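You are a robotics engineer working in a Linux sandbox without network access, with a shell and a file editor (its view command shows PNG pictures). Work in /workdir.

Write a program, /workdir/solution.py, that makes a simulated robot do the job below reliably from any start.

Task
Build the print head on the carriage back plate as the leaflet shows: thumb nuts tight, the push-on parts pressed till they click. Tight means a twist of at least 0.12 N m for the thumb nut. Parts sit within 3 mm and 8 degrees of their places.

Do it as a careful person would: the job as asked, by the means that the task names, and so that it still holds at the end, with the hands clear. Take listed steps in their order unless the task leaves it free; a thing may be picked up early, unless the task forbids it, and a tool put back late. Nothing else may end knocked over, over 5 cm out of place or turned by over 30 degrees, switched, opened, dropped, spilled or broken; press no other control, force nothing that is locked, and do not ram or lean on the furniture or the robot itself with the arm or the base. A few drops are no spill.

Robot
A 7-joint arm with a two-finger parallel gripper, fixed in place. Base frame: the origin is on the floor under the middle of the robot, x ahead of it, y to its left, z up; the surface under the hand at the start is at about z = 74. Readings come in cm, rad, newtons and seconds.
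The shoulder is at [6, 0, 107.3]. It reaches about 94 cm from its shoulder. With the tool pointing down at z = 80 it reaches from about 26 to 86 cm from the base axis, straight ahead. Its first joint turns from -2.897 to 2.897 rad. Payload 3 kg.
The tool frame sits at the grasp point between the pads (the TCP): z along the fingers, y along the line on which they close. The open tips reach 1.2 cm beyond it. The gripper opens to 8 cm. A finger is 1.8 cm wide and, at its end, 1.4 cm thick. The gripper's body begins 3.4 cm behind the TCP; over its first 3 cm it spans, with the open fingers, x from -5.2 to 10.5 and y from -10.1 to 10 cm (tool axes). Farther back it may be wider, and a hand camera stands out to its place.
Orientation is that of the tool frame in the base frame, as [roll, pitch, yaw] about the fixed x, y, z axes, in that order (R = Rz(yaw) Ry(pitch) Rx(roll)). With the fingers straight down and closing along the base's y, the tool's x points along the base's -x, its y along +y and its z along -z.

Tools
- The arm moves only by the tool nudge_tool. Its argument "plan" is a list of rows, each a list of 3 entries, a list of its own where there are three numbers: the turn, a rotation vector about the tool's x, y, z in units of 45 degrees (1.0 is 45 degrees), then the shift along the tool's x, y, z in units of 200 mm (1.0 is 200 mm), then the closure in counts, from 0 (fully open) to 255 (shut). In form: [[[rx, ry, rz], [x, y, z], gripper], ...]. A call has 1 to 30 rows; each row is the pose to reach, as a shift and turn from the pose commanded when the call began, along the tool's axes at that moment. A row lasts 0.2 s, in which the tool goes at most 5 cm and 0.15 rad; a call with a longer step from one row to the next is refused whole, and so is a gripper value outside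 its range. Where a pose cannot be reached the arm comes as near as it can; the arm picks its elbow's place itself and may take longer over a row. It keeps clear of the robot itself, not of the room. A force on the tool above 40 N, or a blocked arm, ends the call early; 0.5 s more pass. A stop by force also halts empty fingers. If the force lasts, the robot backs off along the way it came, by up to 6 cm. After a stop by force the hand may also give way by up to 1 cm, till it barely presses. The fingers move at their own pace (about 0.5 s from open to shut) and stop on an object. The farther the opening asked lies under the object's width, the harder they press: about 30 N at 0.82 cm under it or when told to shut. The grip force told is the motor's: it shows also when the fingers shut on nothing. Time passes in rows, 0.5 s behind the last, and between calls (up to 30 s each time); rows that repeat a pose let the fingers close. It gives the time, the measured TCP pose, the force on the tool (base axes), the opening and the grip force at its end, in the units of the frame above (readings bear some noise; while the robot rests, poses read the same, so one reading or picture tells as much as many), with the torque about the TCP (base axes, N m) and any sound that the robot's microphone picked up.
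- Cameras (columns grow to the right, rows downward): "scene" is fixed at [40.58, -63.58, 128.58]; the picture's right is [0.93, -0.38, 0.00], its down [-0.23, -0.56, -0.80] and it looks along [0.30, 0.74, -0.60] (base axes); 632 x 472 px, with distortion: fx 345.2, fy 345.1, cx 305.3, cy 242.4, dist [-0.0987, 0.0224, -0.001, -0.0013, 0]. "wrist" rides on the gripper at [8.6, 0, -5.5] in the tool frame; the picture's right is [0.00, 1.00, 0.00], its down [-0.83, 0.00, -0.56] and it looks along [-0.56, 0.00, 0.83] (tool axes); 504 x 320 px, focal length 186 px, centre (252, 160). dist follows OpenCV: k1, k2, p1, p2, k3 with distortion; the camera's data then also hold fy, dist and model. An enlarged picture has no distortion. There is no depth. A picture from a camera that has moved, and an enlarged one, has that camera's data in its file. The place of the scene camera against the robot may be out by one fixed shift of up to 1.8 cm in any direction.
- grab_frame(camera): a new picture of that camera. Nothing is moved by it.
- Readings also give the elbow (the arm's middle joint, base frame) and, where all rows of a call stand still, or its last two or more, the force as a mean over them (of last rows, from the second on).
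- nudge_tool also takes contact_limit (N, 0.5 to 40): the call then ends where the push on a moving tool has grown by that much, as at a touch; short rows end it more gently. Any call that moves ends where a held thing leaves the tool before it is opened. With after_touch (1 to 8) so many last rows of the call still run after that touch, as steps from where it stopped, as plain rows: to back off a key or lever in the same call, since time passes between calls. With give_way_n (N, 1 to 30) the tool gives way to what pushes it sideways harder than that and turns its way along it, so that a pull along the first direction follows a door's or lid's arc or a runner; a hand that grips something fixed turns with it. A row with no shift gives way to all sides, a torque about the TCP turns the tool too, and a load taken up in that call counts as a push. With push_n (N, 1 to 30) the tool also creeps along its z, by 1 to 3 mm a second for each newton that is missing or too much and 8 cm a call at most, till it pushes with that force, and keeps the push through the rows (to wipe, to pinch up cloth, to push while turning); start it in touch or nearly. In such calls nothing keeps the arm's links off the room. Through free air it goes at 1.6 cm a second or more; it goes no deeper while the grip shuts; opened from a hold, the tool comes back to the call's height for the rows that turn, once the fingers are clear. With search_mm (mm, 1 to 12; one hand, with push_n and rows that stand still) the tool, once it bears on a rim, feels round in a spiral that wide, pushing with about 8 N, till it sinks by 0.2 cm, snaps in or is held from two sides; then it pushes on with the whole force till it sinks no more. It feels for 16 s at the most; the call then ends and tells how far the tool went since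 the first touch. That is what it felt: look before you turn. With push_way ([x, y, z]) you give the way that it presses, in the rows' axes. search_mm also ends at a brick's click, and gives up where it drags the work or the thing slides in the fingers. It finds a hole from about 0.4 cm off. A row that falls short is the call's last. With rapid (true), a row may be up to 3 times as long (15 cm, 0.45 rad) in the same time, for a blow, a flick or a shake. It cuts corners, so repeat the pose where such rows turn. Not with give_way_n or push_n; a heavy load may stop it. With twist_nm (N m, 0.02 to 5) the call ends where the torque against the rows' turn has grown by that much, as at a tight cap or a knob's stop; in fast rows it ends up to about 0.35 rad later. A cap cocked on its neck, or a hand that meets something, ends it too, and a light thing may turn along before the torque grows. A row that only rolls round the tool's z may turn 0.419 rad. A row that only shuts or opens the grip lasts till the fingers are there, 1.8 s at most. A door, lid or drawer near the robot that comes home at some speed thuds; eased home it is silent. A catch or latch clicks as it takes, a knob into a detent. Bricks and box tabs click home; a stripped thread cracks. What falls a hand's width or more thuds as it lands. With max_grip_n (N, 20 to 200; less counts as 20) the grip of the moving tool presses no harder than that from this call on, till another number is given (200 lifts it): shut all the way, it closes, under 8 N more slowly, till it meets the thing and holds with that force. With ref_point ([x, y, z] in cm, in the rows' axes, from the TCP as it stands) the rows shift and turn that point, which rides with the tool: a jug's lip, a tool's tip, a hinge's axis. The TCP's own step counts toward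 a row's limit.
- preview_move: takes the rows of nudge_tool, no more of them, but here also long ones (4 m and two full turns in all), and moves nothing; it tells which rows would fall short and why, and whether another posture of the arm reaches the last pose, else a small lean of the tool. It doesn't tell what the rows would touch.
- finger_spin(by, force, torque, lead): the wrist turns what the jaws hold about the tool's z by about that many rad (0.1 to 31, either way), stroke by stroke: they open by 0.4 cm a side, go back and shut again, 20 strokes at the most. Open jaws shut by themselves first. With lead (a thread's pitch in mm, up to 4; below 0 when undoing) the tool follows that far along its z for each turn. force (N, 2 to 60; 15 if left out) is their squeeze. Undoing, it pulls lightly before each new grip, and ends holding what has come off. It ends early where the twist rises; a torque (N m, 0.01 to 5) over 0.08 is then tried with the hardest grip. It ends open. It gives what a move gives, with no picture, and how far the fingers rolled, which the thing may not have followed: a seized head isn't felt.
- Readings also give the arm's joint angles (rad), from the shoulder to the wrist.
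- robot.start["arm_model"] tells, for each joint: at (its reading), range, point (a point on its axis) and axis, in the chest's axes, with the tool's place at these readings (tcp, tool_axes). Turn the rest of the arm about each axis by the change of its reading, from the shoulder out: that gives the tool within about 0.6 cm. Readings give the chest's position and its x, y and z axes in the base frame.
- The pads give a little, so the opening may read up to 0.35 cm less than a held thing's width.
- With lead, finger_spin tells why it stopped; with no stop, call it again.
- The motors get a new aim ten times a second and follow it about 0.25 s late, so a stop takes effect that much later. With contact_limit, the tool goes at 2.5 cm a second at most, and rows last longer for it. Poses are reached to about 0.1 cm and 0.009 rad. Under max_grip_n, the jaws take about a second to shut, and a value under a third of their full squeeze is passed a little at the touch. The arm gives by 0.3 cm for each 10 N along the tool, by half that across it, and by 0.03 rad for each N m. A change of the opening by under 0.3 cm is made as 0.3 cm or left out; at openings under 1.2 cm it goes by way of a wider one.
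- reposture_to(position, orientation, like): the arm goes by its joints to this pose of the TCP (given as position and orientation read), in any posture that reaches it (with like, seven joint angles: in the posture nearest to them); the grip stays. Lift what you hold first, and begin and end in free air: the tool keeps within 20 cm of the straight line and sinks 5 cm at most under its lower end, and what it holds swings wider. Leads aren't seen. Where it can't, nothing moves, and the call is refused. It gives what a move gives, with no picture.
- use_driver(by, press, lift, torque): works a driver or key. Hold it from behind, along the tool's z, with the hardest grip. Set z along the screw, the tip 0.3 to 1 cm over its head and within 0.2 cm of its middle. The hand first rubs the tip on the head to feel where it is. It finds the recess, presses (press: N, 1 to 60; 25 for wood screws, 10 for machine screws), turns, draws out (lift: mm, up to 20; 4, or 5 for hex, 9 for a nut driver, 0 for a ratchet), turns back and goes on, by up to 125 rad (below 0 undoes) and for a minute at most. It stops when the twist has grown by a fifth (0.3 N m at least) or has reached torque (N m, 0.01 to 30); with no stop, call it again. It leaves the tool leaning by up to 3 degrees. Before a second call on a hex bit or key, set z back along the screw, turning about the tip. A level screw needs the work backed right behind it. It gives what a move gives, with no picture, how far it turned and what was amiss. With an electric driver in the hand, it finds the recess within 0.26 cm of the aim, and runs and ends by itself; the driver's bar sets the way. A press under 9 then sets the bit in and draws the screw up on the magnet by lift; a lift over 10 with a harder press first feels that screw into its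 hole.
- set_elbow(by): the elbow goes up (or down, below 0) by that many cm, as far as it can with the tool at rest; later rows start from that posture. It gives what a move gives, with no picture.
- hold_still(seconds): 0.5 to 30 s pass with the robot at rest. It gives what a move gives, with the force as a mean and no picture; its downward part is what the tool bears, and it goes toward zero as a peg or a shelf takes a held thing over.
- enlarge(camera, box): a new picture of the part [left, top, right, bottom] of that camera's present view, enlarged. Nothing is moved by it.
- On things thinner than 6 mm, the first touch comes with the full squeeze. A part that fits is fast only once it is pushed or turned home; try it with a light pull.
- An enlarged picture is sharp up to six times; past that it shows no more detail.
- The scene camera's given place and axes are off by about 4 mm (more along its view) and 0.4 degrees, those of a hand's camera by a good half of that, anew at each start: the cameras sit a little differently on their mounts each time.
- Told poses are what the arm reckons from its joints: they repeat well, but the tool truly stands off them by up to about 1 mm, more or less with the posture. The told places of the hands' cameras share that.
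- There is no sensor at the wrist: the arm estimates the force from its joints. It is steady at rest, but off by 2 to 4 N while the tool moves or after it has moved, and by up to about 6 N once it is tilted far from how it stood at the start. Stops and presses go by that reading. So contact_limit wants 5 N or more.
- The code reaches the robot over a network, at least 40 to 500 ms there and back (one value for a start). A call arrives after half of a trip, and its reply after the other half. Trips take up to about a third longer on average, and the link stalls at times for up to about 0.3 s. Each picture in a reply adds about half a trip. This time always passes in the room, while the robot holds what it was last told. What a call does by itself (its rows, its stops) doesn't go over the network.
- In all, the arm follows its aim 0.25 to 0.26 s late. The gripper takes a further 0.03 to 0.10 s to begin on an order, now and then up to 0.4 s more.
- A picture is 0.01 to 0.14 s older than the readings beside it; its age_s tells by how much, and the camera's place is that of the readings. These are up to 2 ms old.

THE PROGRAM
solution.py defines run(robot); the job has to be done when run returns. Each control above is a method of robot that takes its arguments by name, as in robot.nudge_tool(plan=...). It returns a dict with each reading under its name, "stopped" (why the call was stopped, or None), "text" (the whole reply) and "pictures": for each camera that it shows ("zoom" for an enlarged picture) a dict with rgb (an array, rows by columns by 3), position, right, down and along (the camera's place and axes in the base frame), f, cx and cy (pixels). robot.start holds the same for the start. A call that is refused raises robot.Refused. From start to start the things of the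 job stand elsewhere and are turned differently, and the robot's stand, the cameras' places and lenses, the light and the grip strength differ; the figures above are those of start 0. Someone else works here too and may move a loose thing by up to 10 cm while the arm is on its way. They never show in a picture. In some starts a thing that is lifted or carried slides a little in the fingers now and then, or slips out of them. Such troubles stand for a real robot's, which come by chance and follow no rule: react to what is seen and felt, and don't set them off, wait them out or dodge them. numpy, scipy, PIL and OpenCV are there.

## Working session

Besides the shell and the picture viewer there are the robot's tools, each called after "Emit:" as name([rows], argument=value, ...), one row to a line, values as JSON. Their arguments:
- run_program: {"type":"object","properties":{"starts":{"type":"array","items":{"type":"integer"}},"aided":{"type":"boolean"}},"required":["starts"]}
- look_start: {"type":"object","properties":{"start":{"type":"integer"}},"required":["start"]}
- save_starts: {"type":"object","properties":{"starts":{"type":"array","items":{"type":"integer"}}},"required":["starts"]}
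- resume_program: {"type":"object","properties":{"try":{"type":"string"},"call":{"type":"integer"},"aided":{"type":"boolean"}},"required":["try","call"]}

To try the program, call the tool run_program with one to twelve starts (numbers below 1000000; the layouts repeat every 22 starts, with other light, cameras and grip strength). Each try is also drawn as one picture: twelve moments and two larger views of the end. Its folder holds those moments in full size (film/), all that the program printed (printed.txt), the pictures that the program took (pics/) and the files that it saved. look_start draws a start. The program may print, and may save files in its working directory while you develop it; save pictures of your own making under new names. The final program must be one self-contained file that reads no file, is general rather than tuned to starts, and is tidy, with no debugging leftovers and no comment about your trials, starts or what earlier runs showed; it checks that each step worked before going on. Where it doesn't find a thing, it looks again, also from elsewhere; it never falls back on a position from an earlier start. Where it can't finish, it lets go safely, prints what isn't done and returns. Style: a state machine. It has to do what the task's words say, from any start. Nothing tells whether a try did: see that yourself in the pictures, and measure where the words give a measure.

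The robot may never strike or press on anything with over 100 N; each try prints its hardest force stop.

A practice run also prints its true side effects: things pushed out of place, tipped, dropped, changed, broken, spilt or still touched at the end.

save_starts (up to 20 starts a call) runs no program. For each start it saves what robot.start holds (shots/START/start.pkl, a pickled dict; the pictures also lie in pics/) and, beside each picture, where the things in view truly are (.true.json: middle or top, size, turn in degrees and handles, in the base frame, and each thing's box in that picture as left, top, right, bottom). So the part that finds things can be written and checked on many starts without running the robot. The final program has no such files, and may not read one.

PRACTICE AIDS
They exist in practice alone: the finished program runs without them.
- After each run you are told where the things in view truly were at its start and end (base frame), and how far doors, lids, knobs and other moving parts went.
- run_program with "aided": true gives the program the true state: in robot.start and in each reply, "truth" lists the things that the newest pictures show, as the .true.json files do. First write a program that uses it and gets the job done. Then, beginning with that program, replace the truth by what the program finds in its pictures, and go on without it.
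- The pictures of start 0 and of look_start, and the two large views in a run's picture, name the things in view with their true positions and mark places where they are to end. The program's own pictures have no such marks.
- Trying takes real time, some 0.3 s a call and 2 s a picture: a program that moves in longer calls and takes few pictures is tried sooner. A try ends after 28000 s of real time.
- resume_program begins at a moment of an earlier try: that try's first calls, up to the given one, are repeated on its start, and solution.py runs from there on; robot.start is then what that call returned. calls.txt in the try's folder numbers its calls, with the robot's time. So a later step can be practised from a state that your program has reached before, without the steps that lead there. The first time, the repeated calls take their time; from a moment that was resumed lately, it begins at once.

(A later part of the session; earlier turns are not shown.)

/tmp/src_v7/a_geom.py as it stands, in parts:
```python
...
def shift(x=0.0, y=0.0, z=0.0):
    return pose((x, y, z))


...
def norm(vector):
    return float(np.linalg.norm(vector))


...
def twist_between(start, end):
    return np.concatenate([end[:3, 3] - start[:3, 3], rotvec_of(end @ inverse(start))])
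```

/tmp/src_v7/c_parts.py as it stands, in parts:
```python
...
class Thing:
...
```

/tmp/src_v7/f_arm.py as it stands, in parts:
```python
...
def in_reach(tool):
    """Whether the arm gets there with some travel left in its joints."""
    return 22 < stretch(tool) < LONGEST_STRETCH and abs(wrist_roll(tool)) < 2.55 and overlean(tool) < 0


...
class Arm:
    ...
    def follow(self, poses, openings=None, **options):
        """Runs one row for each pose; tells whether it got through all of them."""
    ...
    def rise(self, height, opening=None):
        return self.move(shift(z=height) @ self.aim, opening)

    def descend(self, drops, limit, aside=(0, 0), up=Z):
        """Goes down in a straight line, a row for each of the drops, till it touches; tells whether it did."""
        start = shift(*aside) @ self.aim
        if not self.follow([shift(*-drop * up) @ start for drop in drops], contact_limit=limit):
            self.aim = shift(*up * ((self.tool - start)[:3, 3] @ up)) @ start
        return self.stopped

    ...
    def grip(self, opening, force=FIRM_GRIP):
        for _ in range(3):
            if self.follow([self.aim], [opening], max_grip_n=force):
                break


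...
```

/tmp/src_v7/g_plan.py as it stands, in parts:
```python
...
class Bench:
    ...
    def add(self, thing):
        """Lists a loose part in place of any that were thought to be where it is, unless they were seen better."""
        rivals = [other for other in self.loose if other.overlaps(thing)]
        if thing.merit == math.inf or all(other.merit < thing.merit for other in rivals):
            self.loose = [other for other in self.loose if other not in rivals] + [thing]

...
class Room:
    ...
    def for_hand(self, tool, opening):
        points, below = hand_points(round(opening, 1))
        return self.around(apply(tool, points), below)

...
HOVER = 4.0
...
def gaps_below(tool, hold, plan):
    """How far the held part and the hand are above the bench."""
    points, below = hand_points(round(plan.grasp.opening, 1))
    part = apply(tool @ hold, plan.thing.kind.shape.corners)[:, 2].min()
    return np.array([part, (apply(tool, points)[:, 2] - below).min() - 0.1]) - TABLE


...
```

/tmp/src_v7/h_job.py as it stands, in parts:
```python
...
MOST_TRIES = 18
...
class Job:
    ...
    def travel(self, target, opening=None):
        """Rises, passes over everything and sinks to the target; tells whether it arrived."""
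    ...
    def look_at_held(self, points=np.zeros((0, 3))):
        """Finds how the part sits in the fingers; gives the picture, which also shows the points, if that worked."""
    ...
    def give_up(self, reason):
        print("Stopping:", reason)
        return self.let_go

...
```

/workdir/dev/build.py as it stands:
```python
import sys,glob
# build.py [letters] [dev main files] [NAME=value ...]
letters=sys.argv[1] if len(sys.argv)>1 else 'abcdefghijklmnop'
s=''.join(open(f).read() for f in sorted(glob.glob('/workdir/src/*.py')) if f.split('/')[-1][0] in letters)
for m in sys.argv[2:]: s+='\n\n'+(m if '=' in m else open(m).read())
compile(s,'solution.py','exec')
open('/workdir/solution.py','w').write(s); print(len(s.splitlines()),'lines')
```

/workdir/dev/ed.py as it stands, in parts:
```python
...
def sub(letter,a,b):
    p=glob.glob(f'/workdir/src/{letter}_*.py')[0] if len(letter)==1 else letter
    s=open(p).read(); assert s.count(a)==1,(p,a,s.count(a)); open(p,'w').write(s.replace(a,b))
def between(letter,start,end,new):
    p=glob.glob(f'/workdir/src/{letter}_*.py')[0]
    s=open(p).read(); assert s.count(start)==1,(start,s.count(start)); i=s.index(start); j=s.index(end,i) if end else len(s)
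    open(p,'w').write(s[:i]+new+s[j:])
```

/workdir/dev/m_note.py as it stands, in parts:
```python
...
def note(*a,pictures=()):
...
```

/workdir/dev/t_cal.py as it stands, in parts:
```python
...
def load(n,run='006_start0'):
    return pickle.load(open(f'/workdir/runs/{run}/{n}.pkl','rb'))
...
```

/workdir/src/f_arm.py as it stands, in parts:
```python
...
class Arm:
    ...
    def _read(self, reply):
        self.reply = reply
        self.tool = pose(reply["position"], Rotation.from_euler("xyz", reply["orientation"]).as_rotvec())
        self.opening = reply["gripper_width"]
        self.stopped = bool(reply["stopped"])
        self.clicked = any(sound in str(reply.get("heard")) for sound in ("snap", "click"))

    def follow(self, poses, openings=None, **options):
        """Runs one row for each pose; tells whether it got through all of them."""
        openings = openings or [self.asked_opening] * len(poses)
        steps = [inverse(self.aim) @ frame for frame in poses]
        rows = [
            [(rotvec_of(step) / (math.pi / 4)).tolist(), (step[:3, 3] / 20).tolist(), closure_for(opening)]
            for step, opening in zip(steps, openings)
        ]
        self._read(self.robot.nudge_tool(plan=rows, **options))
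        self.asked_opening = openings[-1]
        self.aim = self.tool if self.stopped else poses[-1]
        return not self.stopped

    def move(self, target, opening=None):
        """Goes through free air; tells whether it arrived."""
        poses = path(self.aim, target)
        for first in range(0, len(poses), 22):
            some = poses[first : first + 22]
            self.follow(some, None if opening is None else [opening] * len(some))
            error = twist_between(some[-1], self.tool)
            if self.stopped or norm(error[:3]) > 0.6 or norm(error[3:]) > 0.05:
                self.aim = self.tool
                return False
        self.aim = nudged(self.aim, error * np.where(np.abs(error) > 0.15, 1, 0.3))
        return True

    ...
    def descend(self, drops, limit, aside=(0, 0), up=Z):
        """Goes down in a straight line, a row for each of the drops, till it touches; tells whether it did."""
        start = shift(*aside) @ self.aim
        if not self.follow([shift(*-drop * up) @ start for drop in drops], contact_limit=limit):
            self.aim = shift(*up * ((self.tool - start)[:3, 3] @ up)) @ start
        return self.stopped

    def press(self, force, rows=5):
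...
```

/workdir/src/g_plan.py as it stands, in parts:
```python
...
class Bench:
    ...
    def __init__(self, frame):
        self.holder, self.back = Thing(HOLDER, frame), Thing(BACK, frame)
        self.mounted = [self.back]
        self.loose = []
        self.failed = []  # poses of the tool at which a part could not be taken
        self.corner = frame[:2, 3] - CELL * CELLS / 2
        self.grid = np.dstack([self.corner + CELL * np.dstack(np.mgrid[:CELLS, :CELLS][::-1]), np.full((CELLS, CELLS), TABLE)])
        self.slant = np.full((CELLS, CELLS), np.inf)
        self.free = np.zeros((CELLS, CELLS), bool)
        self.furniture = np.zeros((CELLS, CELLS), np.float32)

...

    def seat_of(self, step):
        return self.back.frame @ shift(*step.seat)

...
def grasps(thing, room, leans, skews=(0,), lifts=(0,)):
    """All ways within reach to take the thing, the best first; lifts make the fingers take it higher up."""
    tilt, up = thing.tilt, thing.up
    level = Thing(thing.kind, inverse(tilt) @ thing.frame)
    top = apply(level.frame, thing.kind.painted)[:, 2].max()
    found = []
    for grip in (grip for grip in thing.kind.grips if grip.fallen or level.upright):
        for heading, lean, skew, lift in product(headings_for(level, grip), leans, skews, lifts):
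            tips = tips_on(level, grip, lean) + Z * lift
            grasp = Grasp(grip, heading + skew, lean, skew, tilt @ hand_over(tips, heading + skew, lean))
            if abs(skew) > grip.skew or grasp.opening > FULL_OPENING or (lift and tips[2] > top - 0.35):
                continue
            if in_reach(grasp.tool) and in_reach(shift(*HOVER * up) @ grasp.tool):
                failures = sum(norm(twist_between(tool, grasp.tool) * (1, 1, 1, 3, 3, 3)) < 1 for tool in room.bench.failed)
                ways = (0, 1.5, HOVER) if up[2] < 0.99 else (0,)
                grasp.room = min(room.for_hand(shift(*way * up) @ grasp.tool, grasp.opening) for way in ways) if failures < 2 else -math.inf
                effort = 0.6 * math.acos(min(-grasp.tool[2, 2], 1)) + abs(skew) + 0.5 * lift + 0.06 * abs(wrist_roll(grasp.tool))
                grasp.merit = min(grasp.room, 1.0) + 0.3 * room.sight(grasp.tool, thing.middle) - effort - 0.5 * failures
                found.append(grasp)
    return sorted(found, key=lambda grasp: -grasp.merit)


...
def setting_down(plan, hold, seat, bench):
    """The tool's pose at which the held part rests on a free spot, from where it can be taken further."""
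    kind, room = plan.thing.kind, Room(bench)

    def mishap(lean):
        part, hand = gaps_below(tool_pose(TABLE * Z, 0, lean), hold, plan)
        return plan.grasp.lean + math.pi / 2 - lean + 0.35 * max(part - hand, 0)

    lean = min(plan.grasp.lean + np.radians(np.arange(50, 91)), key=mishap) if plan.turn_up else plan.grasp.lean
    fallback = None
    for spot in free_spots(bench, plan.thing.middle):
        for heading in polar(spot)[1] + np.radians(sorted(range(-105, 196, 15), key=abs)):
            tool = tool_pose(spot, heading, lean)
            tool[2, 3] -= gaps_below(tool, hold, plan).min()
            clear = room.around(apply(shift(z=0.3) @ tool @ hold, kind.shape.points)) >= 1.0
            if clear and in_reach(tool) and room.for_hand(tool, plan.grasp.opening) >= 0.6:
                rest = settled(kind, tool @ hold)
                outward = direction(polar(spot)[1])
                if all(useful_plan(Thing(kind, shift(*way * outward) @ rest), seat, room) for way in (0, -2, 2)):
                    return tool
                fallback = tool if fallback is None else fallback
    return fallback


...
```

```bash
cd /workdir; sed -n 331,620p src/h_job.py
```

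```text
    def take(self):
        arm, plan = self.arm, self.plan
        arm.grip(0)
        note("gripped", arm.opening, arm.reply["grasp_force"], twist_between(plan.grasp.tool, arm.tool))
        if not -0.5 < arm.opening - plan.grasp.grip.width < 0.25 + 2 * abs(plan.grasp.skew):
            arm.grip(plan.grasp.opening)
            return self.back_off
        self.hold = inverse(arm.tool) @ plan.grasp.tool @ plan.hold
        self.hold[1, 3] = plan.hold[1, 3]
        self.bench.loose.remove(plan.thing)
        self.early = [thing for thing in self.early if thing is not plan.thing]
        self.pushes, self.fast = 0, False
        return self.carry if plan.to_seat else self.set_down

    def back_off(self):
        """The empty hand met something or missed its part: it rises, and the part is looked for anew."""
        thing = self.plan.thing
        note("back off", self.arm.opening, twist_between(self.plan.grasp.tool, self.arm.tool), extra(self.arm.reply))
        self.bench.failed.append(self.plan.grasp.tool)
        self.arm.move(shift(*HOVER * thing.up) @ self.arm.aim)
        return self.seek(thing)

    def lost(self):
        """The part has left the fingers, perhaps onto its pins."""
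        frame = self.arm.tool @ self.hold
        note("LOST", self.plan.thing.kind.name, frame[:3, 3], "rel", apply(inverse(self.bench.holder.frame), frame[:3, 3]), "from", self.plan.grasp.tool[:3, 3], extra(self.arm.reply))
        if self.plan.to_seat and norm((frame - self.bench.seat_of(self.step))[:2, 3]) < 0.7:
            self.goal = self.tool_on_seat()
            return self.release
        self.hold = None
        return self.seek(Thing(self.plan.thing.kind, frame))

    def set_down(self):
        """Puts the held part on a free spot, from where it can be taken in a better way."""
        arm, plan, kind = self.arm, self.plan, self.plan.thing.kind
        seat = self.bench.seat_of(next(step for step in self.steps if step.kind is kind))
        tool = setting_down(plan, self.hold, seat, self.bench)
        if tool is None:
            return self.give_up(f"there is no room for the {kind.name}")
        arrived = self.travel(shift(z=1.8) @ tool)
        if not self.holding:
            return self.lost
        if not arrived:
            self.step.tries += 1
            arm.rise(HOVER)
            return self.set_down if self.step.tries <= MOST_TRIES else self.give_up("the arm was blocked")
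        if self.look_at_held() is None:
            self.tumbled.add(kind)
        gap = gaps_below(arm.aim, self.hold, plan).min()
        touched = arm.descend([*np.linspace(0, gap - 0.3, 5)[1:], *(gap + np.arange(-0.2, 0.25, 0.1))], 6)
        note("set down", tool[:3, 3], touched, gap, arm.tool[2, 3] - tool[2, 3], arm.reply["ft_force"], (arm.tool @ self.hold)[2, :3])
        arm.grip(plan.grasp.opening)
        self.bench.add(Thing(kind, settled(kind, arm.tool @ self.hold)))
        self.hold = None
        arm.rise(HOVER)
        return self.choose

    # ---- states: fitting a part ----

    def tool_on_seat(self):
        return self.bench.seat_of(self.step) @ turn(Z, self.angle) @ inverse(self.hold)

    @property
    def height(self):
        """How far the held part is above its seat."""
        return self.arm.tool[2, 3] - self.goal[2, 3]

    def carry(self):
        step = self.step
        seating = best_seating(step.kind, self.bench.seat_of(step), self.hold, self.plan.grasp.grip.width, Room(self.bench))
        if seating is None:
            return self.set_down
        self.angle = seating[1]
        arrived = self.travel(shift(z=step.entry + LOOK_GAP) @ self.tool_on_seat())
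        if not self.holding:
            return self.lost
        return self.align if arrived else self.set_down

    def align(self):
        """Finds the held part and the pins in one picture, and brings the one just over the other."""
        arm, step = self.arm, self.step
        pins = [(*pin, step.seat[2] + step.entry - depth) for pin in step.pins for depth in (0, 1)]
        picture = self.look_at_held(apply(self.bench.back.frame, pins))
        if picture is None or self.hold[2, 2] > -0.985 or self.hold[2, 3] > self.plan.hold[2, 3] + 0.4:
            return self.set_down
        if step.kind is not HOT_END:  # which hides too much of the plate
            self.find_base(picture, step.base)
        self.goal = self.tool_on_seat() @ shift(*DITHERS[step.misses % len(DITHERS)])
        if Room(self.bench).for_hand(self.goal, self.plan.grasp.grip.width) < -0.2:
            note("no room", Room(self.bench).for_hand(self.goal, self.plan.grasp.grip.width))
            return self.set_down
        arm.move(shift(z=step.entry + OVER_PINS) @ self.goal)
        note("over", twist_between(shift(z=step.entry + OVER_PINS) @ self.goal, arm.tool))
        return self.insert if self.holding else self.lost

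    def lower(self, aside=(0, 0)):
        """Goes down to the seat or till something bears, slowly at the pins' tips and at the end."""
        heights = np.arange(self.height - 0.1, -0.3, -0.1)
        slow = (heights > self.step.entry - 0.5) | (heights < 0.3) | (np.arange(len(heights)) % 4 == 0)
        if len(heights):
            self.arm.descend(self.height - heights[slow], 10, aside)
        self.fast |= self.arm.clicked
        note("lower", self.height, "of", self.step.entry, twist_between(self.goal, self.arm.tool), self.arm.reply["ft_force"], extra(self.arm.reply))

    def insert(self):
        """Lowers the part onto its pins."""
        arm, step = self.arm, self.step
        self.lower(0.6 * (self.goal - arm.tool)[:2, 3])
        if self.holding and self.height > step.entry - 0.25:
            self.fast = arm.press(12, rows=3)
            note("nudge", self.height, twist_between(self.goal, arm.tool), arm.reply["ft_force"], extra(arm.reply))
            if self.holding and self.height > step.entry - 0.25:
                return self.lift_off
            self.lower()
        if not self.holding:
            return self.lost
        return self.start_nut if step.kind is NUT else self.press if step.clicks else self.release

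    def lift_off(self):
        """The part bears on the tips of its pins: it is lifted for a new look, and in the end taken anew."""
        self.step.misses += 1
        self.arm.rise(self.step.entry + LOOK_GAP - self.height)
        if not self.holding:
            return self.lost
        return self.align if self.step.misses % len(DITHERS) else self.set_down

    def press(self):
        """Presses the held part harder and harder till it clicks."""
        arm = self.arm
        for force in CLICK_FORCES:
            if not self.fast:
                self.fast = arm.press(force)
                note("press", force, self.height, twist_between(self.goal, arm.tool), arm.reply["ft_force"], extra(arm.reply))
        return self.release

    def release(self):
        self.arm.grip(self.plan.grasp.grip.width + 0.5)
        self.hold = None
        self.arm.rise(max(self.step.entry + 2.5 - self.height, 0))
        return self.verify

    def push(self):
        """Presses on the top of the part with the fingertips."""
        arm, step = self.arm, self.step
        top = apply(self.bench.seat_of(step), (0, 0, step.kind.top))
        tool = tool_pose(top + Z * 1.2, polar(top)[1] + ROLL_MIDDLE + wrist_roll(self.goal))
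        arm.move(shift(z=step.entry + 0.5) @ tool, step.push_opening)
        arm.descend(np.linspace(0, step.entry + 0.7, 16)[1:], 8)
        self.fast |= arm.clicked
        note("push touch", twist_between(tool, arm.tool), extra(arm.reply))
        for force in CLICK_FORCES if step.clicks else (14,):
            if not self.fast:
                self.fast = arm.press(force)
                note("push", force, twist_between(tool, arm.tool), arm.reply["ft_force"], extra(arm.reply))
        arm.move(shift(z=step.entry + 2.5) @ tool)
        arm.grip(self.plan.grasp.opening)
        return self.verify

    def free_rolls(self):
        """The rolls of the wrist at which the open fingers round the nut keep clear of the plate's pins."""
        seat = self.bench.seat_of(self.step)
        x, y, _ = self.step.seat
        pin = min(CLAMP_PINS + DUCT_PINS, key=lambda pin: math.dist(pin, (x, y)))
        to_pin = yaw_of(seat) + math.atan2(pin[1] - y, pin[0] - x) - polar(seat[:3, 3])[1] - ROLL_MIDDLE
        return [roll for roll in np.arange(-STROKE_LIMIT, STROKE_LIMIT + 0.01, 0.05) if abs(wrap(roll - to_pin, math.pi)) < 1.0]

    def start_nut(self):
        """Turns the nut onto its thread before it is let go."""
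        arm = self.arm
        axis = apply(arm.aim @ self.hold, (0, 0, 0))
        roll, rolls = wrist_roll(arm.aim), self.free_rolls()
        end = max([rolls[0]] + [other for other in rolls if other < roll - 1.5])
        turns = np.linspace(0, end - roll, math.ceil(abs(end - roll) / 0.14) + 1)[1:]
        arm.follow([pose(axis, Z * angle) @ shift(*-axis) @ arm.aim for angle in turns], max_grip_n=NUT_GRIP)
        self.left = THREAD - (roll - end) * PITCH / FULL_TURN
        self.hold = None
        note("started", self.left, arm.opening, arm.reply["ft_force"], extra(arm.reply))
        return self.screw

    def screw(self):
        """Turns the nut stroke by stroke till it resists twice running."""
        arm, seat = self.arm, self.bench.seat_of(self.step)
        middle = polar(seat[:3, 3])[1] + ROLL_MIDDLE
        last, *_, first = self.free_rolls()

        def at(roll, tips):
            return tool_pose(seat[:3, 3] + Z * (tips + 1.2), middle + roll)

        def sweep(start, end, tips):
            return [at(roll, tips) for roll in np.linspace(start, end, math.ceil(abs(end - start) / 0.41) + 1)[1:]]

        stops = 0
        while stops < 2 and self.left > -0.7 * THREAD and not SKIP_NUTS:
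            tips = NUT.grips[0].point[2] + max(self.left, 0)
            roll = wrist_roll(arm.aim)
            back = [arm.aim, *path(arm.aim, at(roll, 1.5)), *sweep(roll, first, 1.5)]
            arm.follow(back, [STROKE_OPENING] * len(back))
            stroke = [at(first, tips)] * 3 + sweep(first, last, tips)
            arm.follow(stroke, [STROKE_OPENING] * 2 + [0] * (len(stroke) - 2), twist_nm=0.32 if self.left > 0.05 else TIGHT, max_grip_n=NUT_GRIP)
            rolled = first - wrist_roll(arm.tool)
            self.left -= rolled * PITCH / FULL_TURN
            stops = stops + 1 if arm.stopped and (stops == 0 or rolled < 2) else int(arm.stopped)
            note("stroke", self.left, rolled, stops, arm.opening, arm.reply["ft_force"], arm.reply["wrist_torque"], extra(arm.reply))
            if abs(arm.opening - 1.9) > 0.3:
                break
        self.fast = stops >= 2 or SKIP_NUTS
        arm.grip(STROKE_OPENING)
        arm.rise(3.2)
        return self.verify

    def find_on_pins(self, thing):
        """The pose of the part, which ought to be on its seat, or None if it is not seen on its pins."""
        step = self.step
        picture = self.picture_of(thing, 0.8, thing.corners + Z * min(step.entry, 2.7))
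        self.find_base(picture, step.base)
        self.block(picture, thing)
        frames = [shift(z=height) @ thing.frame for height in np.arange(-0.1, step.entry + 0.1, 0.1)]
        fit = search(picture, step.kind.shape, frames, 0.1, 0.05, ON_SEAT)
        if step.caught is not None:
            caught = search(picture, step.kind.shape, [thing.frame @ step.caught], 0.2, 0.05, ON_SEAT)
            fit = max(fit, caught, key=lambda fit: fit.share)
        note("CHECK", step.kind.name, fit.share, fit.counts, twist_between(thing.frame, fit.frame), pictures=[(picture, [Thing(step.kind, fit.frame)])])
        if step.kind is PLATE and fit.share > 0.55:
            self.bench.follow(thing, fit.frame)
        return fit.frame if fit.share > 0.52 else None

    def verify(self):
        """Looks whether the part is on its seat, and goes on with it if it is not or if it is not fast."""
        step, bench = self.step, self.bench
        thing = Thing(step.kind, bench.seat_of(step))
        bench.mounted.append(thing)
        found = self.find_on_pins(thing)
        if found is None and self.travel(tool_pose(thing.middle + Z * 8, polar(thing.middle)[1] - 0.5), FULL_OPENING):
            found = self.find_on_pins(thing)
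        self.left = math.inf if found is None else found[2, 3] - thing.frame[2, 3]
        seated = self.left < SEAT_TOLERANCE or (SKIP_NUTS and step.kind is NUT and self.left < 1)
        step.sure = self.fast if step.clicks else seated and (self.fast or step.kind is not NUT)
        self.pushes += 1
        if step.sure or (self.pushes > MOST_PUSHES and found is not None and (seated or step.kind is NUT)):
            step.thing = thing
            return self.choose
        bench.mounted.remove(thing)
        self.fast = False
        if found is None:
            return self.seek(thing)
        if self.pushes > MOST_PUSHES or step.caught is not None:
            step.misses += 1
            bench.add(Thing(step.kind, found))
            return self.choose
        return self.screw if step.kind is NUT else self.push

    # ---- states: the end ----

    def give_up(self, reason):
        print("Stopping:", reason)
        return self.let_go

    def let_go(self):
        """Lowers whatever the hand holds till it rests on something, and opens."""
        arm = self.arm
        if self.hold is not None and self.holding:
            for _ in range(6):
                if arm.descend(np.arange(1, 11) * 0.4, 6):
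                    break
        arm.grip(min(arm.opening + 0.6, FULL_OPENING))
        return self.finish

    def finish(self):
        self.arm.rise(max(TABLE + 20 - self.arm.tool[2, 3], 0))
        return None

    def report(self):
        absent = [step.kind.name for step in self.steps if step.thing is None]
        doubtful = [step.kind.name for step in self.steps if step.thing is not None and not step.sure]
        if absent:
            print("Not fitted:", ", ".join(absent))
        if doubtful:
            print("Fitted, but not found to be home and fast:", ", ".join(doubtful))
        if not absent and not doubtful:
            print("The print head is built.")


def run(robot):
    Job(robot).run()
```

```bash
cd /workdir; grep -h -i -E "out of reach|fell short|fall short|falls short|short of" runs/03[0-5]*/replies.txt | sed 's/[0-9.-]\+/N/g' | sort | uniq -c | sort -rn | head -20; grep -n -E "set down|-- call|approach clamp" runs/035_start142/log.txt | sed -n '1,200p' | grep -n -B2 -A1 "set down" | tail -40
```

```text
      3 out of reach, approached as far as the arm can: row N (row N: the arm would meet the robot's body; short by N cm and N rad)
      2 out of reach, approached as far as the arm can: row N (row N: joint N, N at its end (N is at the shoulder); short by N cm and N rad)
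--
20-228:-- call 364 real 1623
21-229:788 approach clamp [13.45 71.74 74.47] shift [-.00 1.00 -.00] 1.46 -0.14 0 0.60
22:233:816 set down [.48 46.50 75.42] True 1.73 0.05 [1.20 .70 -.30] [.01 1.00 -.00]
23-234:-- call 378 real 1645
24-235:818 approach clamp [.53 46.54 74.47] right [-.00 1.00 .00] -3.03 -0.87 0 1.40
25:239:839 set down [.48 46.50 76.36] False 1.85 1.18 [.30 -2.40 .80] [-.01 .13 .99]
26-240:-- call 391 real 1665
--
28-244:-- call 394 real 1670
29-245:850 approach clamp [.15 46.39 74.46] shift [.00 1.00 -.00] -4.35 0.00 0 1.40
30:249:866 set down [.48 46.50 75.42] True 1.87 -0.05 [1.90 -.50 .70] [.01 1.00 .00]
31-250:-- call 405 real 1680
32-251:869 approach clamp [.25 48.24 74.47] right [.00 1.00 .00] -3.01 -0.87 0 1.40
33:255:893 set down [.48 46.50 76.32] False 1.78 1.26 [1.40 -1.20 -.20] [-.00 .13 .99]
34-256:-- call 418 real 1699
--
36-260:-- call 421 real 1703
37-261:903 approach clamp [.64 46.57 74.46] shift [.00 1.00 -.00] -4.33 0.00 0 1.40
38:265:920 set down [.48 46.50 75.40] True 1.84 -0.05 [1.30 .10 -.50] [.01 1.00 .00]
39-266:-- call 432 real 1714
40-267:922 approach clamp [.26 48.12 74.47] right [.00 1.00 .00] -3.02 -0.87 0 1.40
41:271:947 set down [.48 46.50 76.38] False 1.83 1.03 [.50 .00 .10] [-.00 .17 .99]
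42-272:-- call 445 real 1735
43-273:949 approach clamp [1.36 46.85 75.29] seat [-.00 -.00 1.00] 3.52 0.00 0 1.40
44-284:-- call 461 real 1773
45:289:999 set down [28.48 54.50 76.94] True 1.82 -0.06 [.30 .10 1.30] [-.01 .00 1.00]
46-290:-- call 474 real 1785
47-302:-- call 489 real 1822
48-314:-- call 507 real 1864
49:319:1086 set down [28.48 54.50 76.70] False 1.83 -0.09 [.70 1.50 1.00] [-.00 -.00 1.00]
50-320:-- call 520 real 1880
51-332:-- call 535 real 1915
52:337:1137 set down [14.48 46.50 75.67] False 1.79 -0.08 [1.00 -.90 3.00] [.00 -.01 1.00]
53-338:-- call 549 real 1927
54:344:1160 set down [8.48 46.50 75.87] True 1.80 -0.06 [2.00 .60 -1.70] [-.00 -.01 1.00]
55-345:-- call 563 real 1942
56-355:-- call 576 real 1962
57:360:1201 set down [-9.52 56.50 75.53] True 1.82 -0.05 [.60 1.10 -1.30] [.00 -.00 1.00]
58-361:-- call 589 real 1973
```

```bash
cd /workdir; grep -l -i -E "out of reach" runs/*/replies.txt; grep -n -i -B14 -A6 -E "out of reach" runs/035_start142/replies.txt | cut -c1-260 | sed -n 1,70p; grep -h -i "out of reach" runs/0[0-2]*/replies.txt | sed 's/[0-9.-]\+/N/g' | sort | uniq -c | sort -rn | head; python3 - <<'E'
import pickle
d=pickle.load(open('/workdir/shots/142/start.pkl','rb'))
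print(d.keys()); print(d['arm_model'])
E
```

```text
runs/017_start9/replies.txt
runs/024_start10/replies.txt
runs/027_start0/replies.txt
runs/031_start0/replies.txt
runs/035_start142/replies.txt
4096-elbow: [-9.61, 16.19, 130.91]
4097-joints allow a turn about the tool's z of: [0.0, -6.109]
4098-chest position: [0.01, -0.0, 107.3]
4099-chest axes: [[1.0, 0.0, 0.0], [0.0, 1.0, 0.0], [0.0, 0.0, 1.0]]
4100-#389 nudge_tool {'plan': 9, 'contact_limit': 6}
4101-time_s: 839.4
4102-position: [0.43, 46.53, 77.54]
4103-orientation: [-3.138, 0.524, -2.755]
4104-ft_force: [0.3, -2.4, 0.8]
4105-wrist_torque: [0.39, 0.11, 0.18]
4106-gripper_width: 4.48
4107-grasp_force: 29.1
4108-joint angles: [2.588, 0.581, -0.766, 2.468, -0.569, 0.248, 2.08]
4109-elbow: [-9.99, 16.6, 130.51]
4110:out of reach, approached as far as the arm can: row 3 (row 3: the arm would meet the robot's body; short by 0.5 cm and 0.0 rad)
4111-joints allow a turn about the tool's z of: [0.0, -6.109]
4112-chest position: [0.01, -0.0, 107.3]
4113-chest axes: [[1.0, 0.0, 0.0], [0.0, 1.0, 0.0], [0.0, 0.0, 1.0]]
4114-#390 nudge_tool {'plan': 1, 'max_grip_n': 100}
4115-time_s: 840.7
4116-position: [0.44, 46.53, 77.55]
--
4388-elbow: [-9.61, 16.28, 130.9]
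4389-joints allow a turn about the tool's z of: [0.0, -6.109]
4390-chest position: [0.01, -0.0, 107.3]
4391-chest axes: [[1.0, 0.0, 0.0], [0.0, 1.0, 0.0], [0.0, 0.0, 1.0]]
4392-#416 nudge_tool {'plan': 9, 'contact_limit': 6}
4393-time_s: 892.9
4394-position: [0.44, 46.5, 77.58]
4395-orientation: [-3.138, 0.52, -2.763]
4396-ft_force: [1.4, -1.2, -0.2]
4397-wrist_torque: [0.29, 0.13, 0.14]
4398-gripper_width: 4.45
4399-grasp_force: 29.1
4400-joint angles: [2.585, 0.578, -0.763, 2.468, -0.559, 0.253, 2.079]
4401-elbow: [-9.91, 16.59, 130.5]
4402:out of reach, approached as far as the arm can: row 3 (row 3: the arm would meet the robot's body; short by 0.6 cm and 0.0 rad)
4403-joints allow a turn about the tool's z of: [0.0, -6.109]
4404-chest position: [0.01, -0.0, 107.3]
4405-chest axes: [[1.0, 0.0, 0.0], [0.0, 1.0, 0.0], [0.0, 0.0, 1.0]]
4406-#417 nudge_tool {'plan': 1, 'max_grip_n': 100}
4407-time_s: 894.3
4408-position: [0.43, 46.5, 77.58]
--
4680-elbow: [-9.8, 16.2, 130.79]
4681-joints allow a turn about the tool's z of: [0.0, -6.109]
4682-chest position: [0.01, -0.0, 107.3]
4683-chest axes: [[1.0, 0.0, 0.0], [0.0, 1.0, 0.0], [0.0, 0.0, 1.0]]
4684-#443 nudge_tool {'plan': 9, 'contact_limit': 6}
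4685-time_s: 946.7
4686-position: [0.49, 46.51, 77.41]
4687-orientation: [-3.14, 0.524, -2.763]
4688-ft_force: [0.5, 0.0, 0.1]
4689-wrist_torque: [0.18, 0.12, 0.12]
4690-gripper_width: 4.48
4691-grasp_force: 29.3
4692-joint angles: [2.595, 0.588, -0.77, 2.47, -0.548, 0.244, 2.073]
4693-elbow: [-10.2, 16.6, 130.31]
4694:out of reach, approached as far as the arm can: row 3 (row 3: the arm would meet the robot's body; short by 0.4 cm and 0.0 rad)
4695-joints allow a turn about the tool's z of: [0.0, -6.109]
4696-chest position: [0.01, -0.0, 107.3]
4697-chest axes: [[1.0, 0.0, 0.0], [0.0, 1.0, 0.0], [0.0, 0.0, 1.0]]
4698-#444 nudge_tool {'plan': 1, 'max_grip_n': 100}
4699-time_s: 948.0
4700-position: [0.48, 46.5, 77.42]
    325 out of reach, approached as far as the arm can: row N (row N: joint N, N at its end (N is at the shoulder); short by N cm and N rad)
     17 out of reach, approached as far as the arm can: row N (row N: the arm is stretched; short by N cm and N rad)
      7 out of reach, approached as far as the arm can: row N (row N: joint N, N, N at its end (N is at the shoulder); short by N cm and N rad)
      1 out of reach, approached as far as the arm can: row N (row N: the arm would meet the robot's body; short by N cm and N rad)
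dict_keys(['stopped', 'text', 'time_s', 'position', 'orientation', 'ft_force', 'wrist_torque', 'gripper_width', 'grasp_force', 'joint angles', 'elbow', 'chest position', 'chest axes', 'pictures', 'arm_model'])
{'at': [0.57805, -0.21607, 0.0007, 2.47296, 0.0007, 0.88488, 0.5784], 'range': [[-2.86234, 2.86234], [-1.72788, 1.72788], [-2.86234, 2.86234], [0.10472, 3.03687], [-2.86234, 2.86234], [-0.57596, 3.12414], [-3.64774, 2.07694]], 'point': [[6.0, 0.0, 0.0], [6.0, 0.0, 0.0], [0.32, -3.7, 30.86], [7.07, 0.71, 32.63], [36.32, 19.81, 14.69], [36.32, 19.81, 14.69], [43.69, 24.63, 3.99]], 'axis': [[0.0, 0.0, 1.0], [-0.5464, 0.8375, 0.0], [-0.1796, -0.1172, 0.9767], [-0.547, 0.8371, -0.0001], [0.6478, 0.4231, -0.6335], [-0.5467, 0.8374, 0.0003], [-0.0003, 0.0002, -1.0]], 'slides': [False, False, False, False, False, False, False], 'tcp': [43.68, 24.63, -6.01], 'tool_axes': [[-1.0, 0.0001, 0.0003], [0.0001, 1.0, 0.0002], [-0.0003, 0.0002, -1.0]]}
```

```bash
cd /workdir; cat dev/ed.py; cat > /tmp/e1.py <<'E'
exec(open('/workdir/dev/ed.py').read())
sub('f','''        self.stopped = bool(reply["stopped"])
''','''        self.stopped = bool(reply["stopped"])
        self.fell_short = "out of reach" in reply["text"]
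''')
sub('f','''        self.aim = self.tool if self.stopped else poses[-1]
        return not self.stopped
''','''        through = not (self.stopped or self.fell_short)
        self.aim = poses[-1] if through else self.tool
        return through
''')
sub('f','''            self.follow(some, None if opening is None else [opening] * len(some))
            error = twist_between(some[-1], self.tool)
            if self.stopped or norm(error[:3]) > 0.6 or norm(error[3:]) > 0.05:
''','''            through = self.follow(some, None if opening is None else [opening] * len(some))
            error = twist_between(some[-1], self.tool)
            if not through or norm(error[:3]) > 0.6 or norm(error[3:]) > 0.05:
''')
sub('f','''        """Goes down in a straight line, a row for each of the drops, till it touches; tells whether it did."""
        start = shift(*aside) @ self.aim
        if not self.follow([shift(*-drop * up) @ start for drop in drops], contact_limit=limit):
            self.aim = shift(*up * ((self.tool - start)[:3, 3] @ up)) @ start
        return self.stopped
''','''        """Goes down in a straight line, a row for each of the drops; tells whether a touch or its reach ended that."""
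        start = shift(*aside) @ self.aim
        through = self.follow([shift(*-drop * up) @ start for drop in drops], contact_limit=limit)
        if self.stopped:
            self.aim = shift(*up * ((self.tool - start)[:3, 3] @ up)) @ start
        return not through
''')
sub('g','''        self.failed = []  # poses of the tool at which a part could not be taken
''','''        self.failed = []  # poses of the tool at which a part could not be taken or set down
''')
sub('g','''    def seat_of(self, step):
''','''    def failures_near(self, tool, distance, angle):
        spreads = np.repeat((distance, angle), 3)
        return sum(norm(twist_between(failed, tool) / spreads) < 1 for failed in self.failed)

    def seat_of(self, step):
''')
sub('g','''sum(norm(twist_between(tool, grasp.tool) * (1, 1, 1, 3, 3, 3)) < 1 for tool in room.bench.failed)''','''room.bench.failures_near(grasp.tool, 1, 0.33)''')
sub('g','''            if clear and in_reach(tool) and room.for_hand(tool, plan.grasp.opening) >= 0.6:
''','''            reached = in_reach(tool) and not bench.failures_near(tool, 10, 0.5)
            if clear and reached and room.for_hand(tool, plan.grasp.opening) >= 0.6:
''')
between('h','''        arrived = self.travel(shift(z=1.8) @ tool)
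''','''        arm.grip(plan.grasp.opening)
        self.bench.add(Thing(kind, settled''','''        arrived = self.travel(shift(z=1.8) @ tool)
        if arrived and self.holding:
            if self.look_at_held() is None:
                self.tumbled.add(kind)
            gap = gaps_below(arm.aim, self.hold, plan).min()
            arm.descend([*np.linspace(0, gap - 0.3, 5)[1:], *(gap + np.arange(-0.2, 0.25, 0.1))], 6)
            arrived = not arm.fell_short or gaps_below(arm.tool, self.hold, plan).min() < 0.3
            note("set down", tool[:3, 3], arm.stopped, arrived, gap, arm.tool[2, 3] - tool[2, 3], arm.reply["ft_force"], (arm.tool @ self.hold)[2, :3])
        if not self.holding:
            return self.lost
        if not arrived:
            self.bench.failed.append(tool)
            self.step.tries += 1
            arm.rise(HOVER)
            return self.set_down if self.step.tries <= MOST_TRIES else self.give_up("the arm was blocked")
''')
E
python3 /tmp/e1.py; grep -n -A32 "def set_down" src/h_job.py; grep -n -A8 "def twist_between" src/a_geom.py; ls runs/035_start142/state378.z
```

```text
import glob
def sub(letter,a,b):
    p=glob.glob(f'/workdir/src/{letter}_*.py')[0] if len(letter)==1 else letter
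    s=open(p).read(); assert s.count(a)==1,(p,a,s.count(a)); open(p,'w').write(s.replace(a,b))
def between(letter,start,end,new):
    p=glob.glob(f'/workdir/src/{letter}_*.py')[0]
    s=open(p).read(); assert s.count(start)==1,(start,s.count(start)); i=s.index(start); j=s.index(end,i) if end else len(s)
    open(p,'w').write(s[:i]+new+s[j:])
363:    def set_down(self):
364-        """Puts the held part on a free spot, from where it can be taken in a better way."""
365-        arm, plan, kind = self.arm, self.plan, self.plan.thing.kind
366-        seat = self.bench.seat_of(next(step for step in self.steps if step.kind is kind))
367-        tool = setting_down(plan, self.hold, seat, self.bench)
368-        if tool is None:
369-            return self.give_up(f"there is no room for the {kind.name}")
370-        arrived = self.travel(shift(z=1.8) @ tool)
371-        if arrived and self.holding:
372-            if self.look_at_held() is None:
373-                self.tumbled.add(kind)
374-            gap = gaps_below(arm.aim, self.hold, plan).min()
375-            arm.descend([*np.linspace(0, gap - 0.3, 5)[1:], *(gap + np.arange(-0.2, 0.25, 0.1))], 6)
376-            arrived = not arm.fell_short or gaps_below(arm.tool, self.hold, plan).min() < 0.3
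377-            note("set down", tool[:3, 3], arm.stopped, arrived, gap, arm.tool[2, 3] - tool[2, 3], arm.reply["ft_force"], (arm.tool @ self.hold)[2, :3])
378-        if not self.holding:
379-            return self.lost
380-        if not arrived:
381-            self.bench.failed.append(tool)
382-            self.step.tries += 1
383-            arm.rise(HOVER)
384-            return self.set_down if self.step.tries <= MOST_TRIES else self.give_up("the arm was blocked")
385-        arm.grip(plan.grasp.opening)
386-        self.bench.add(Thing(kind, settled(kind, arm.tool @ self.hold)))
387-        self.hold = None
388-        arm.rise(HOVER)
389-        return self.choose
390-
391-    # ---- states: fitting a part ----
392-
393-    def tool_on_seat(self):
394-        return self.bench.seat_of(self.step) @ turn(Z, self.angle) @ inverse(self.hold)
395-
84:def twist_between(start, end):
85-    return np.concatenate([end[:3, 3] - start[:3, 3], rotvec_of(end @ inverse(start))])
86-
runs/035_start142/state378.z
```

```bash
cd /workdir; python3 dev/build.py abcdefgh dev/m_note.py SKIP_NUTS=True "RESUME=[('035_start142',378)]" "STOP_AT='clamp'"
```

```text
2430 lines
```

Emit:
resume_program(try="035_start142", call=378)

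```text
start 142: the program ran to its end; ended at 883 s after 34 calls; force stops 0; side effects: none; picture: runs/036_start142/film.png
truly, at the start (base frame, cm): wheel spacer middle [3.5, 78.8, 74.5], turned 150.0 degrees; carriage wheel middle [6.8, 44.0, 74.5], turned 21.0 degrees; wheel spacer middle [-7.0, 60.8, 74.5], turned 29.0 degrees; carriage wheel middle [-10.4, 41.9, 74.5], turned 52.0 degrees; wheel spacer middle [22.2, 67.2, 74.5], turned -46.0 degrees; carriage wheel middle [7.7, 51.4, 74.5], turned -8.0 degrees; carriage wheel middle [-4.9, 76.0, 74.5], turned -171.0 degrees; carriage front plate middle [29.1, 57.3, 75.4], turned -1.0 degrees; hot end middle [30.2, 78.7, 75.1], turned -79.0 degrees; hot end fan middle [16.8, 52.3, 74.5], turned 71.0 degrees; thumb nut middle [-8.5, 53.3, 74.6], turned 5.0 degrees; thumb nut middle [18.1, 78.4, 74.6], turned 174.0 degrees; thumb nut middle [-7.9, 65.5, 74.6], turned -166.0 degrees; thumb nut middle [2.8, 39.2, 74.6], turned 67.0 degrees; hot end clamp middle [13.4, 71.9, 74.5], turned 173.0 degrees; fan shroud middle [34.3, 66.3, 76.3], turned -97.0 degrees
truly, at the end (base frame, cm): carriage front plate middle [8.4, 60.5, 78.4], turned 0.0 degrees; hot end middle [8.5, 61.2, 79.2], turned -90.0 degrees; hot end fan middle [16.8, 52.3, 74.5], turned 71.0 degrees; thumb nut middle [2.9, 58.0, 78.8], turned -2.0 degrees; thumb nut middle [14.1, 58.0, 78.8], turned -166.0 degrees; thumb nut middle [3.9, 64.0, 78.8], turned 179.0 degrees; thumb nut middle [13.1, 64.0, 78.8], turned 66.0 degrees; hot end clamp middle [8.4, 63.8, 79.4], turned -180.0 degrees; fan shroud middle [34.3, 66.3, 76.3], turned -97.0 degrees; fan guard middle [-2.4, 70.2, 74.4], turned 122.0 degrees; yellow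 air duct middle [41.5, 63.2, 75.1], turned 131.0 degrees; green air duct middle [20.8, 71.8, 75.1], turned -141.0 degrees; carriage back plate middle [8.5, 61.0, 76.7], turned 0.0 degrees; print head leaflet middle [8.5, 91.9, 87.3], turned 0.0 degrees; fan cover middle [47.5, 61.5, 76.9], turned -90.0 degrees
done 15 real 1714 cpu 4
```

```bash
cd /workdir; cut -c1-200 runs/036_start142/log.txt
```

```text
-- call 378 real 1618
818 approach clamp [.53 46.54 74.47] right [-.00 1.00 .00] -3.03 -0.87 0 1.40
820 close look 0.82 [-.01 .21 .02 -.000 .001 -.006] #0
827 gripped 4.48 29.30 [-.01 -.01 .03 .001 -.001 -.001]
838 held 0.83 [-.07 .02 .06 -.003 -.089 .010] [.02 .01 .00] #1
840 set down [.48 46.50 76.34] False False 1.82 1.17 [1.40 -3.40 -.20] [.01 .08 1.00]
850 held 0.85 [.09 -.01 .23 .001 .014 -.005] [.02 .01 .00] #2
853 set down [.48 46.50 76.33] True True 1.53 0.28 [2.50 4.20 -.20] [.01 .10 1.00]
-- call 397 real 1665
856 approach clamp [-.35 45.88 75.29] seat [-.00 -.00 1.00] -2.50 0.00 0 1.40
858 close look 0.98 [.22 .11 -.05 -.001 .001 .001] #3
864 gripped 4.45 28.80 [-.02 -.03 -.04 .007 .000 .002]
870 held 0.82 [.00 .01 -.06 -.001 -.021 .001] [.02 .01 .01] #4
870 base front plate 0.87 [230.00] [.02 -.01 .01 -.000 .000 -.003] #5
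872 over [-.01 -.02 -.01 .001 -.004 -.001]
876 lower 0.14 of 1.20 [-.03 .10 .14 .003 -.004 -.001] [1.90 -1.00 6.90]  
878 ! heard: snap
879 press 23 0.04 [.02 .09 .04 .006 -.000 -.001] [1.40 -.10 8.20]  
882 base front plate 0.81 [59.00] [.04 -.05 .00 -.000 .000 -.001] #6
882 CHECK clamp 0.92 [196.00] [-.01 .08 -.00 .021 -.002 -.002] #7
-- call 412 real 1714
```

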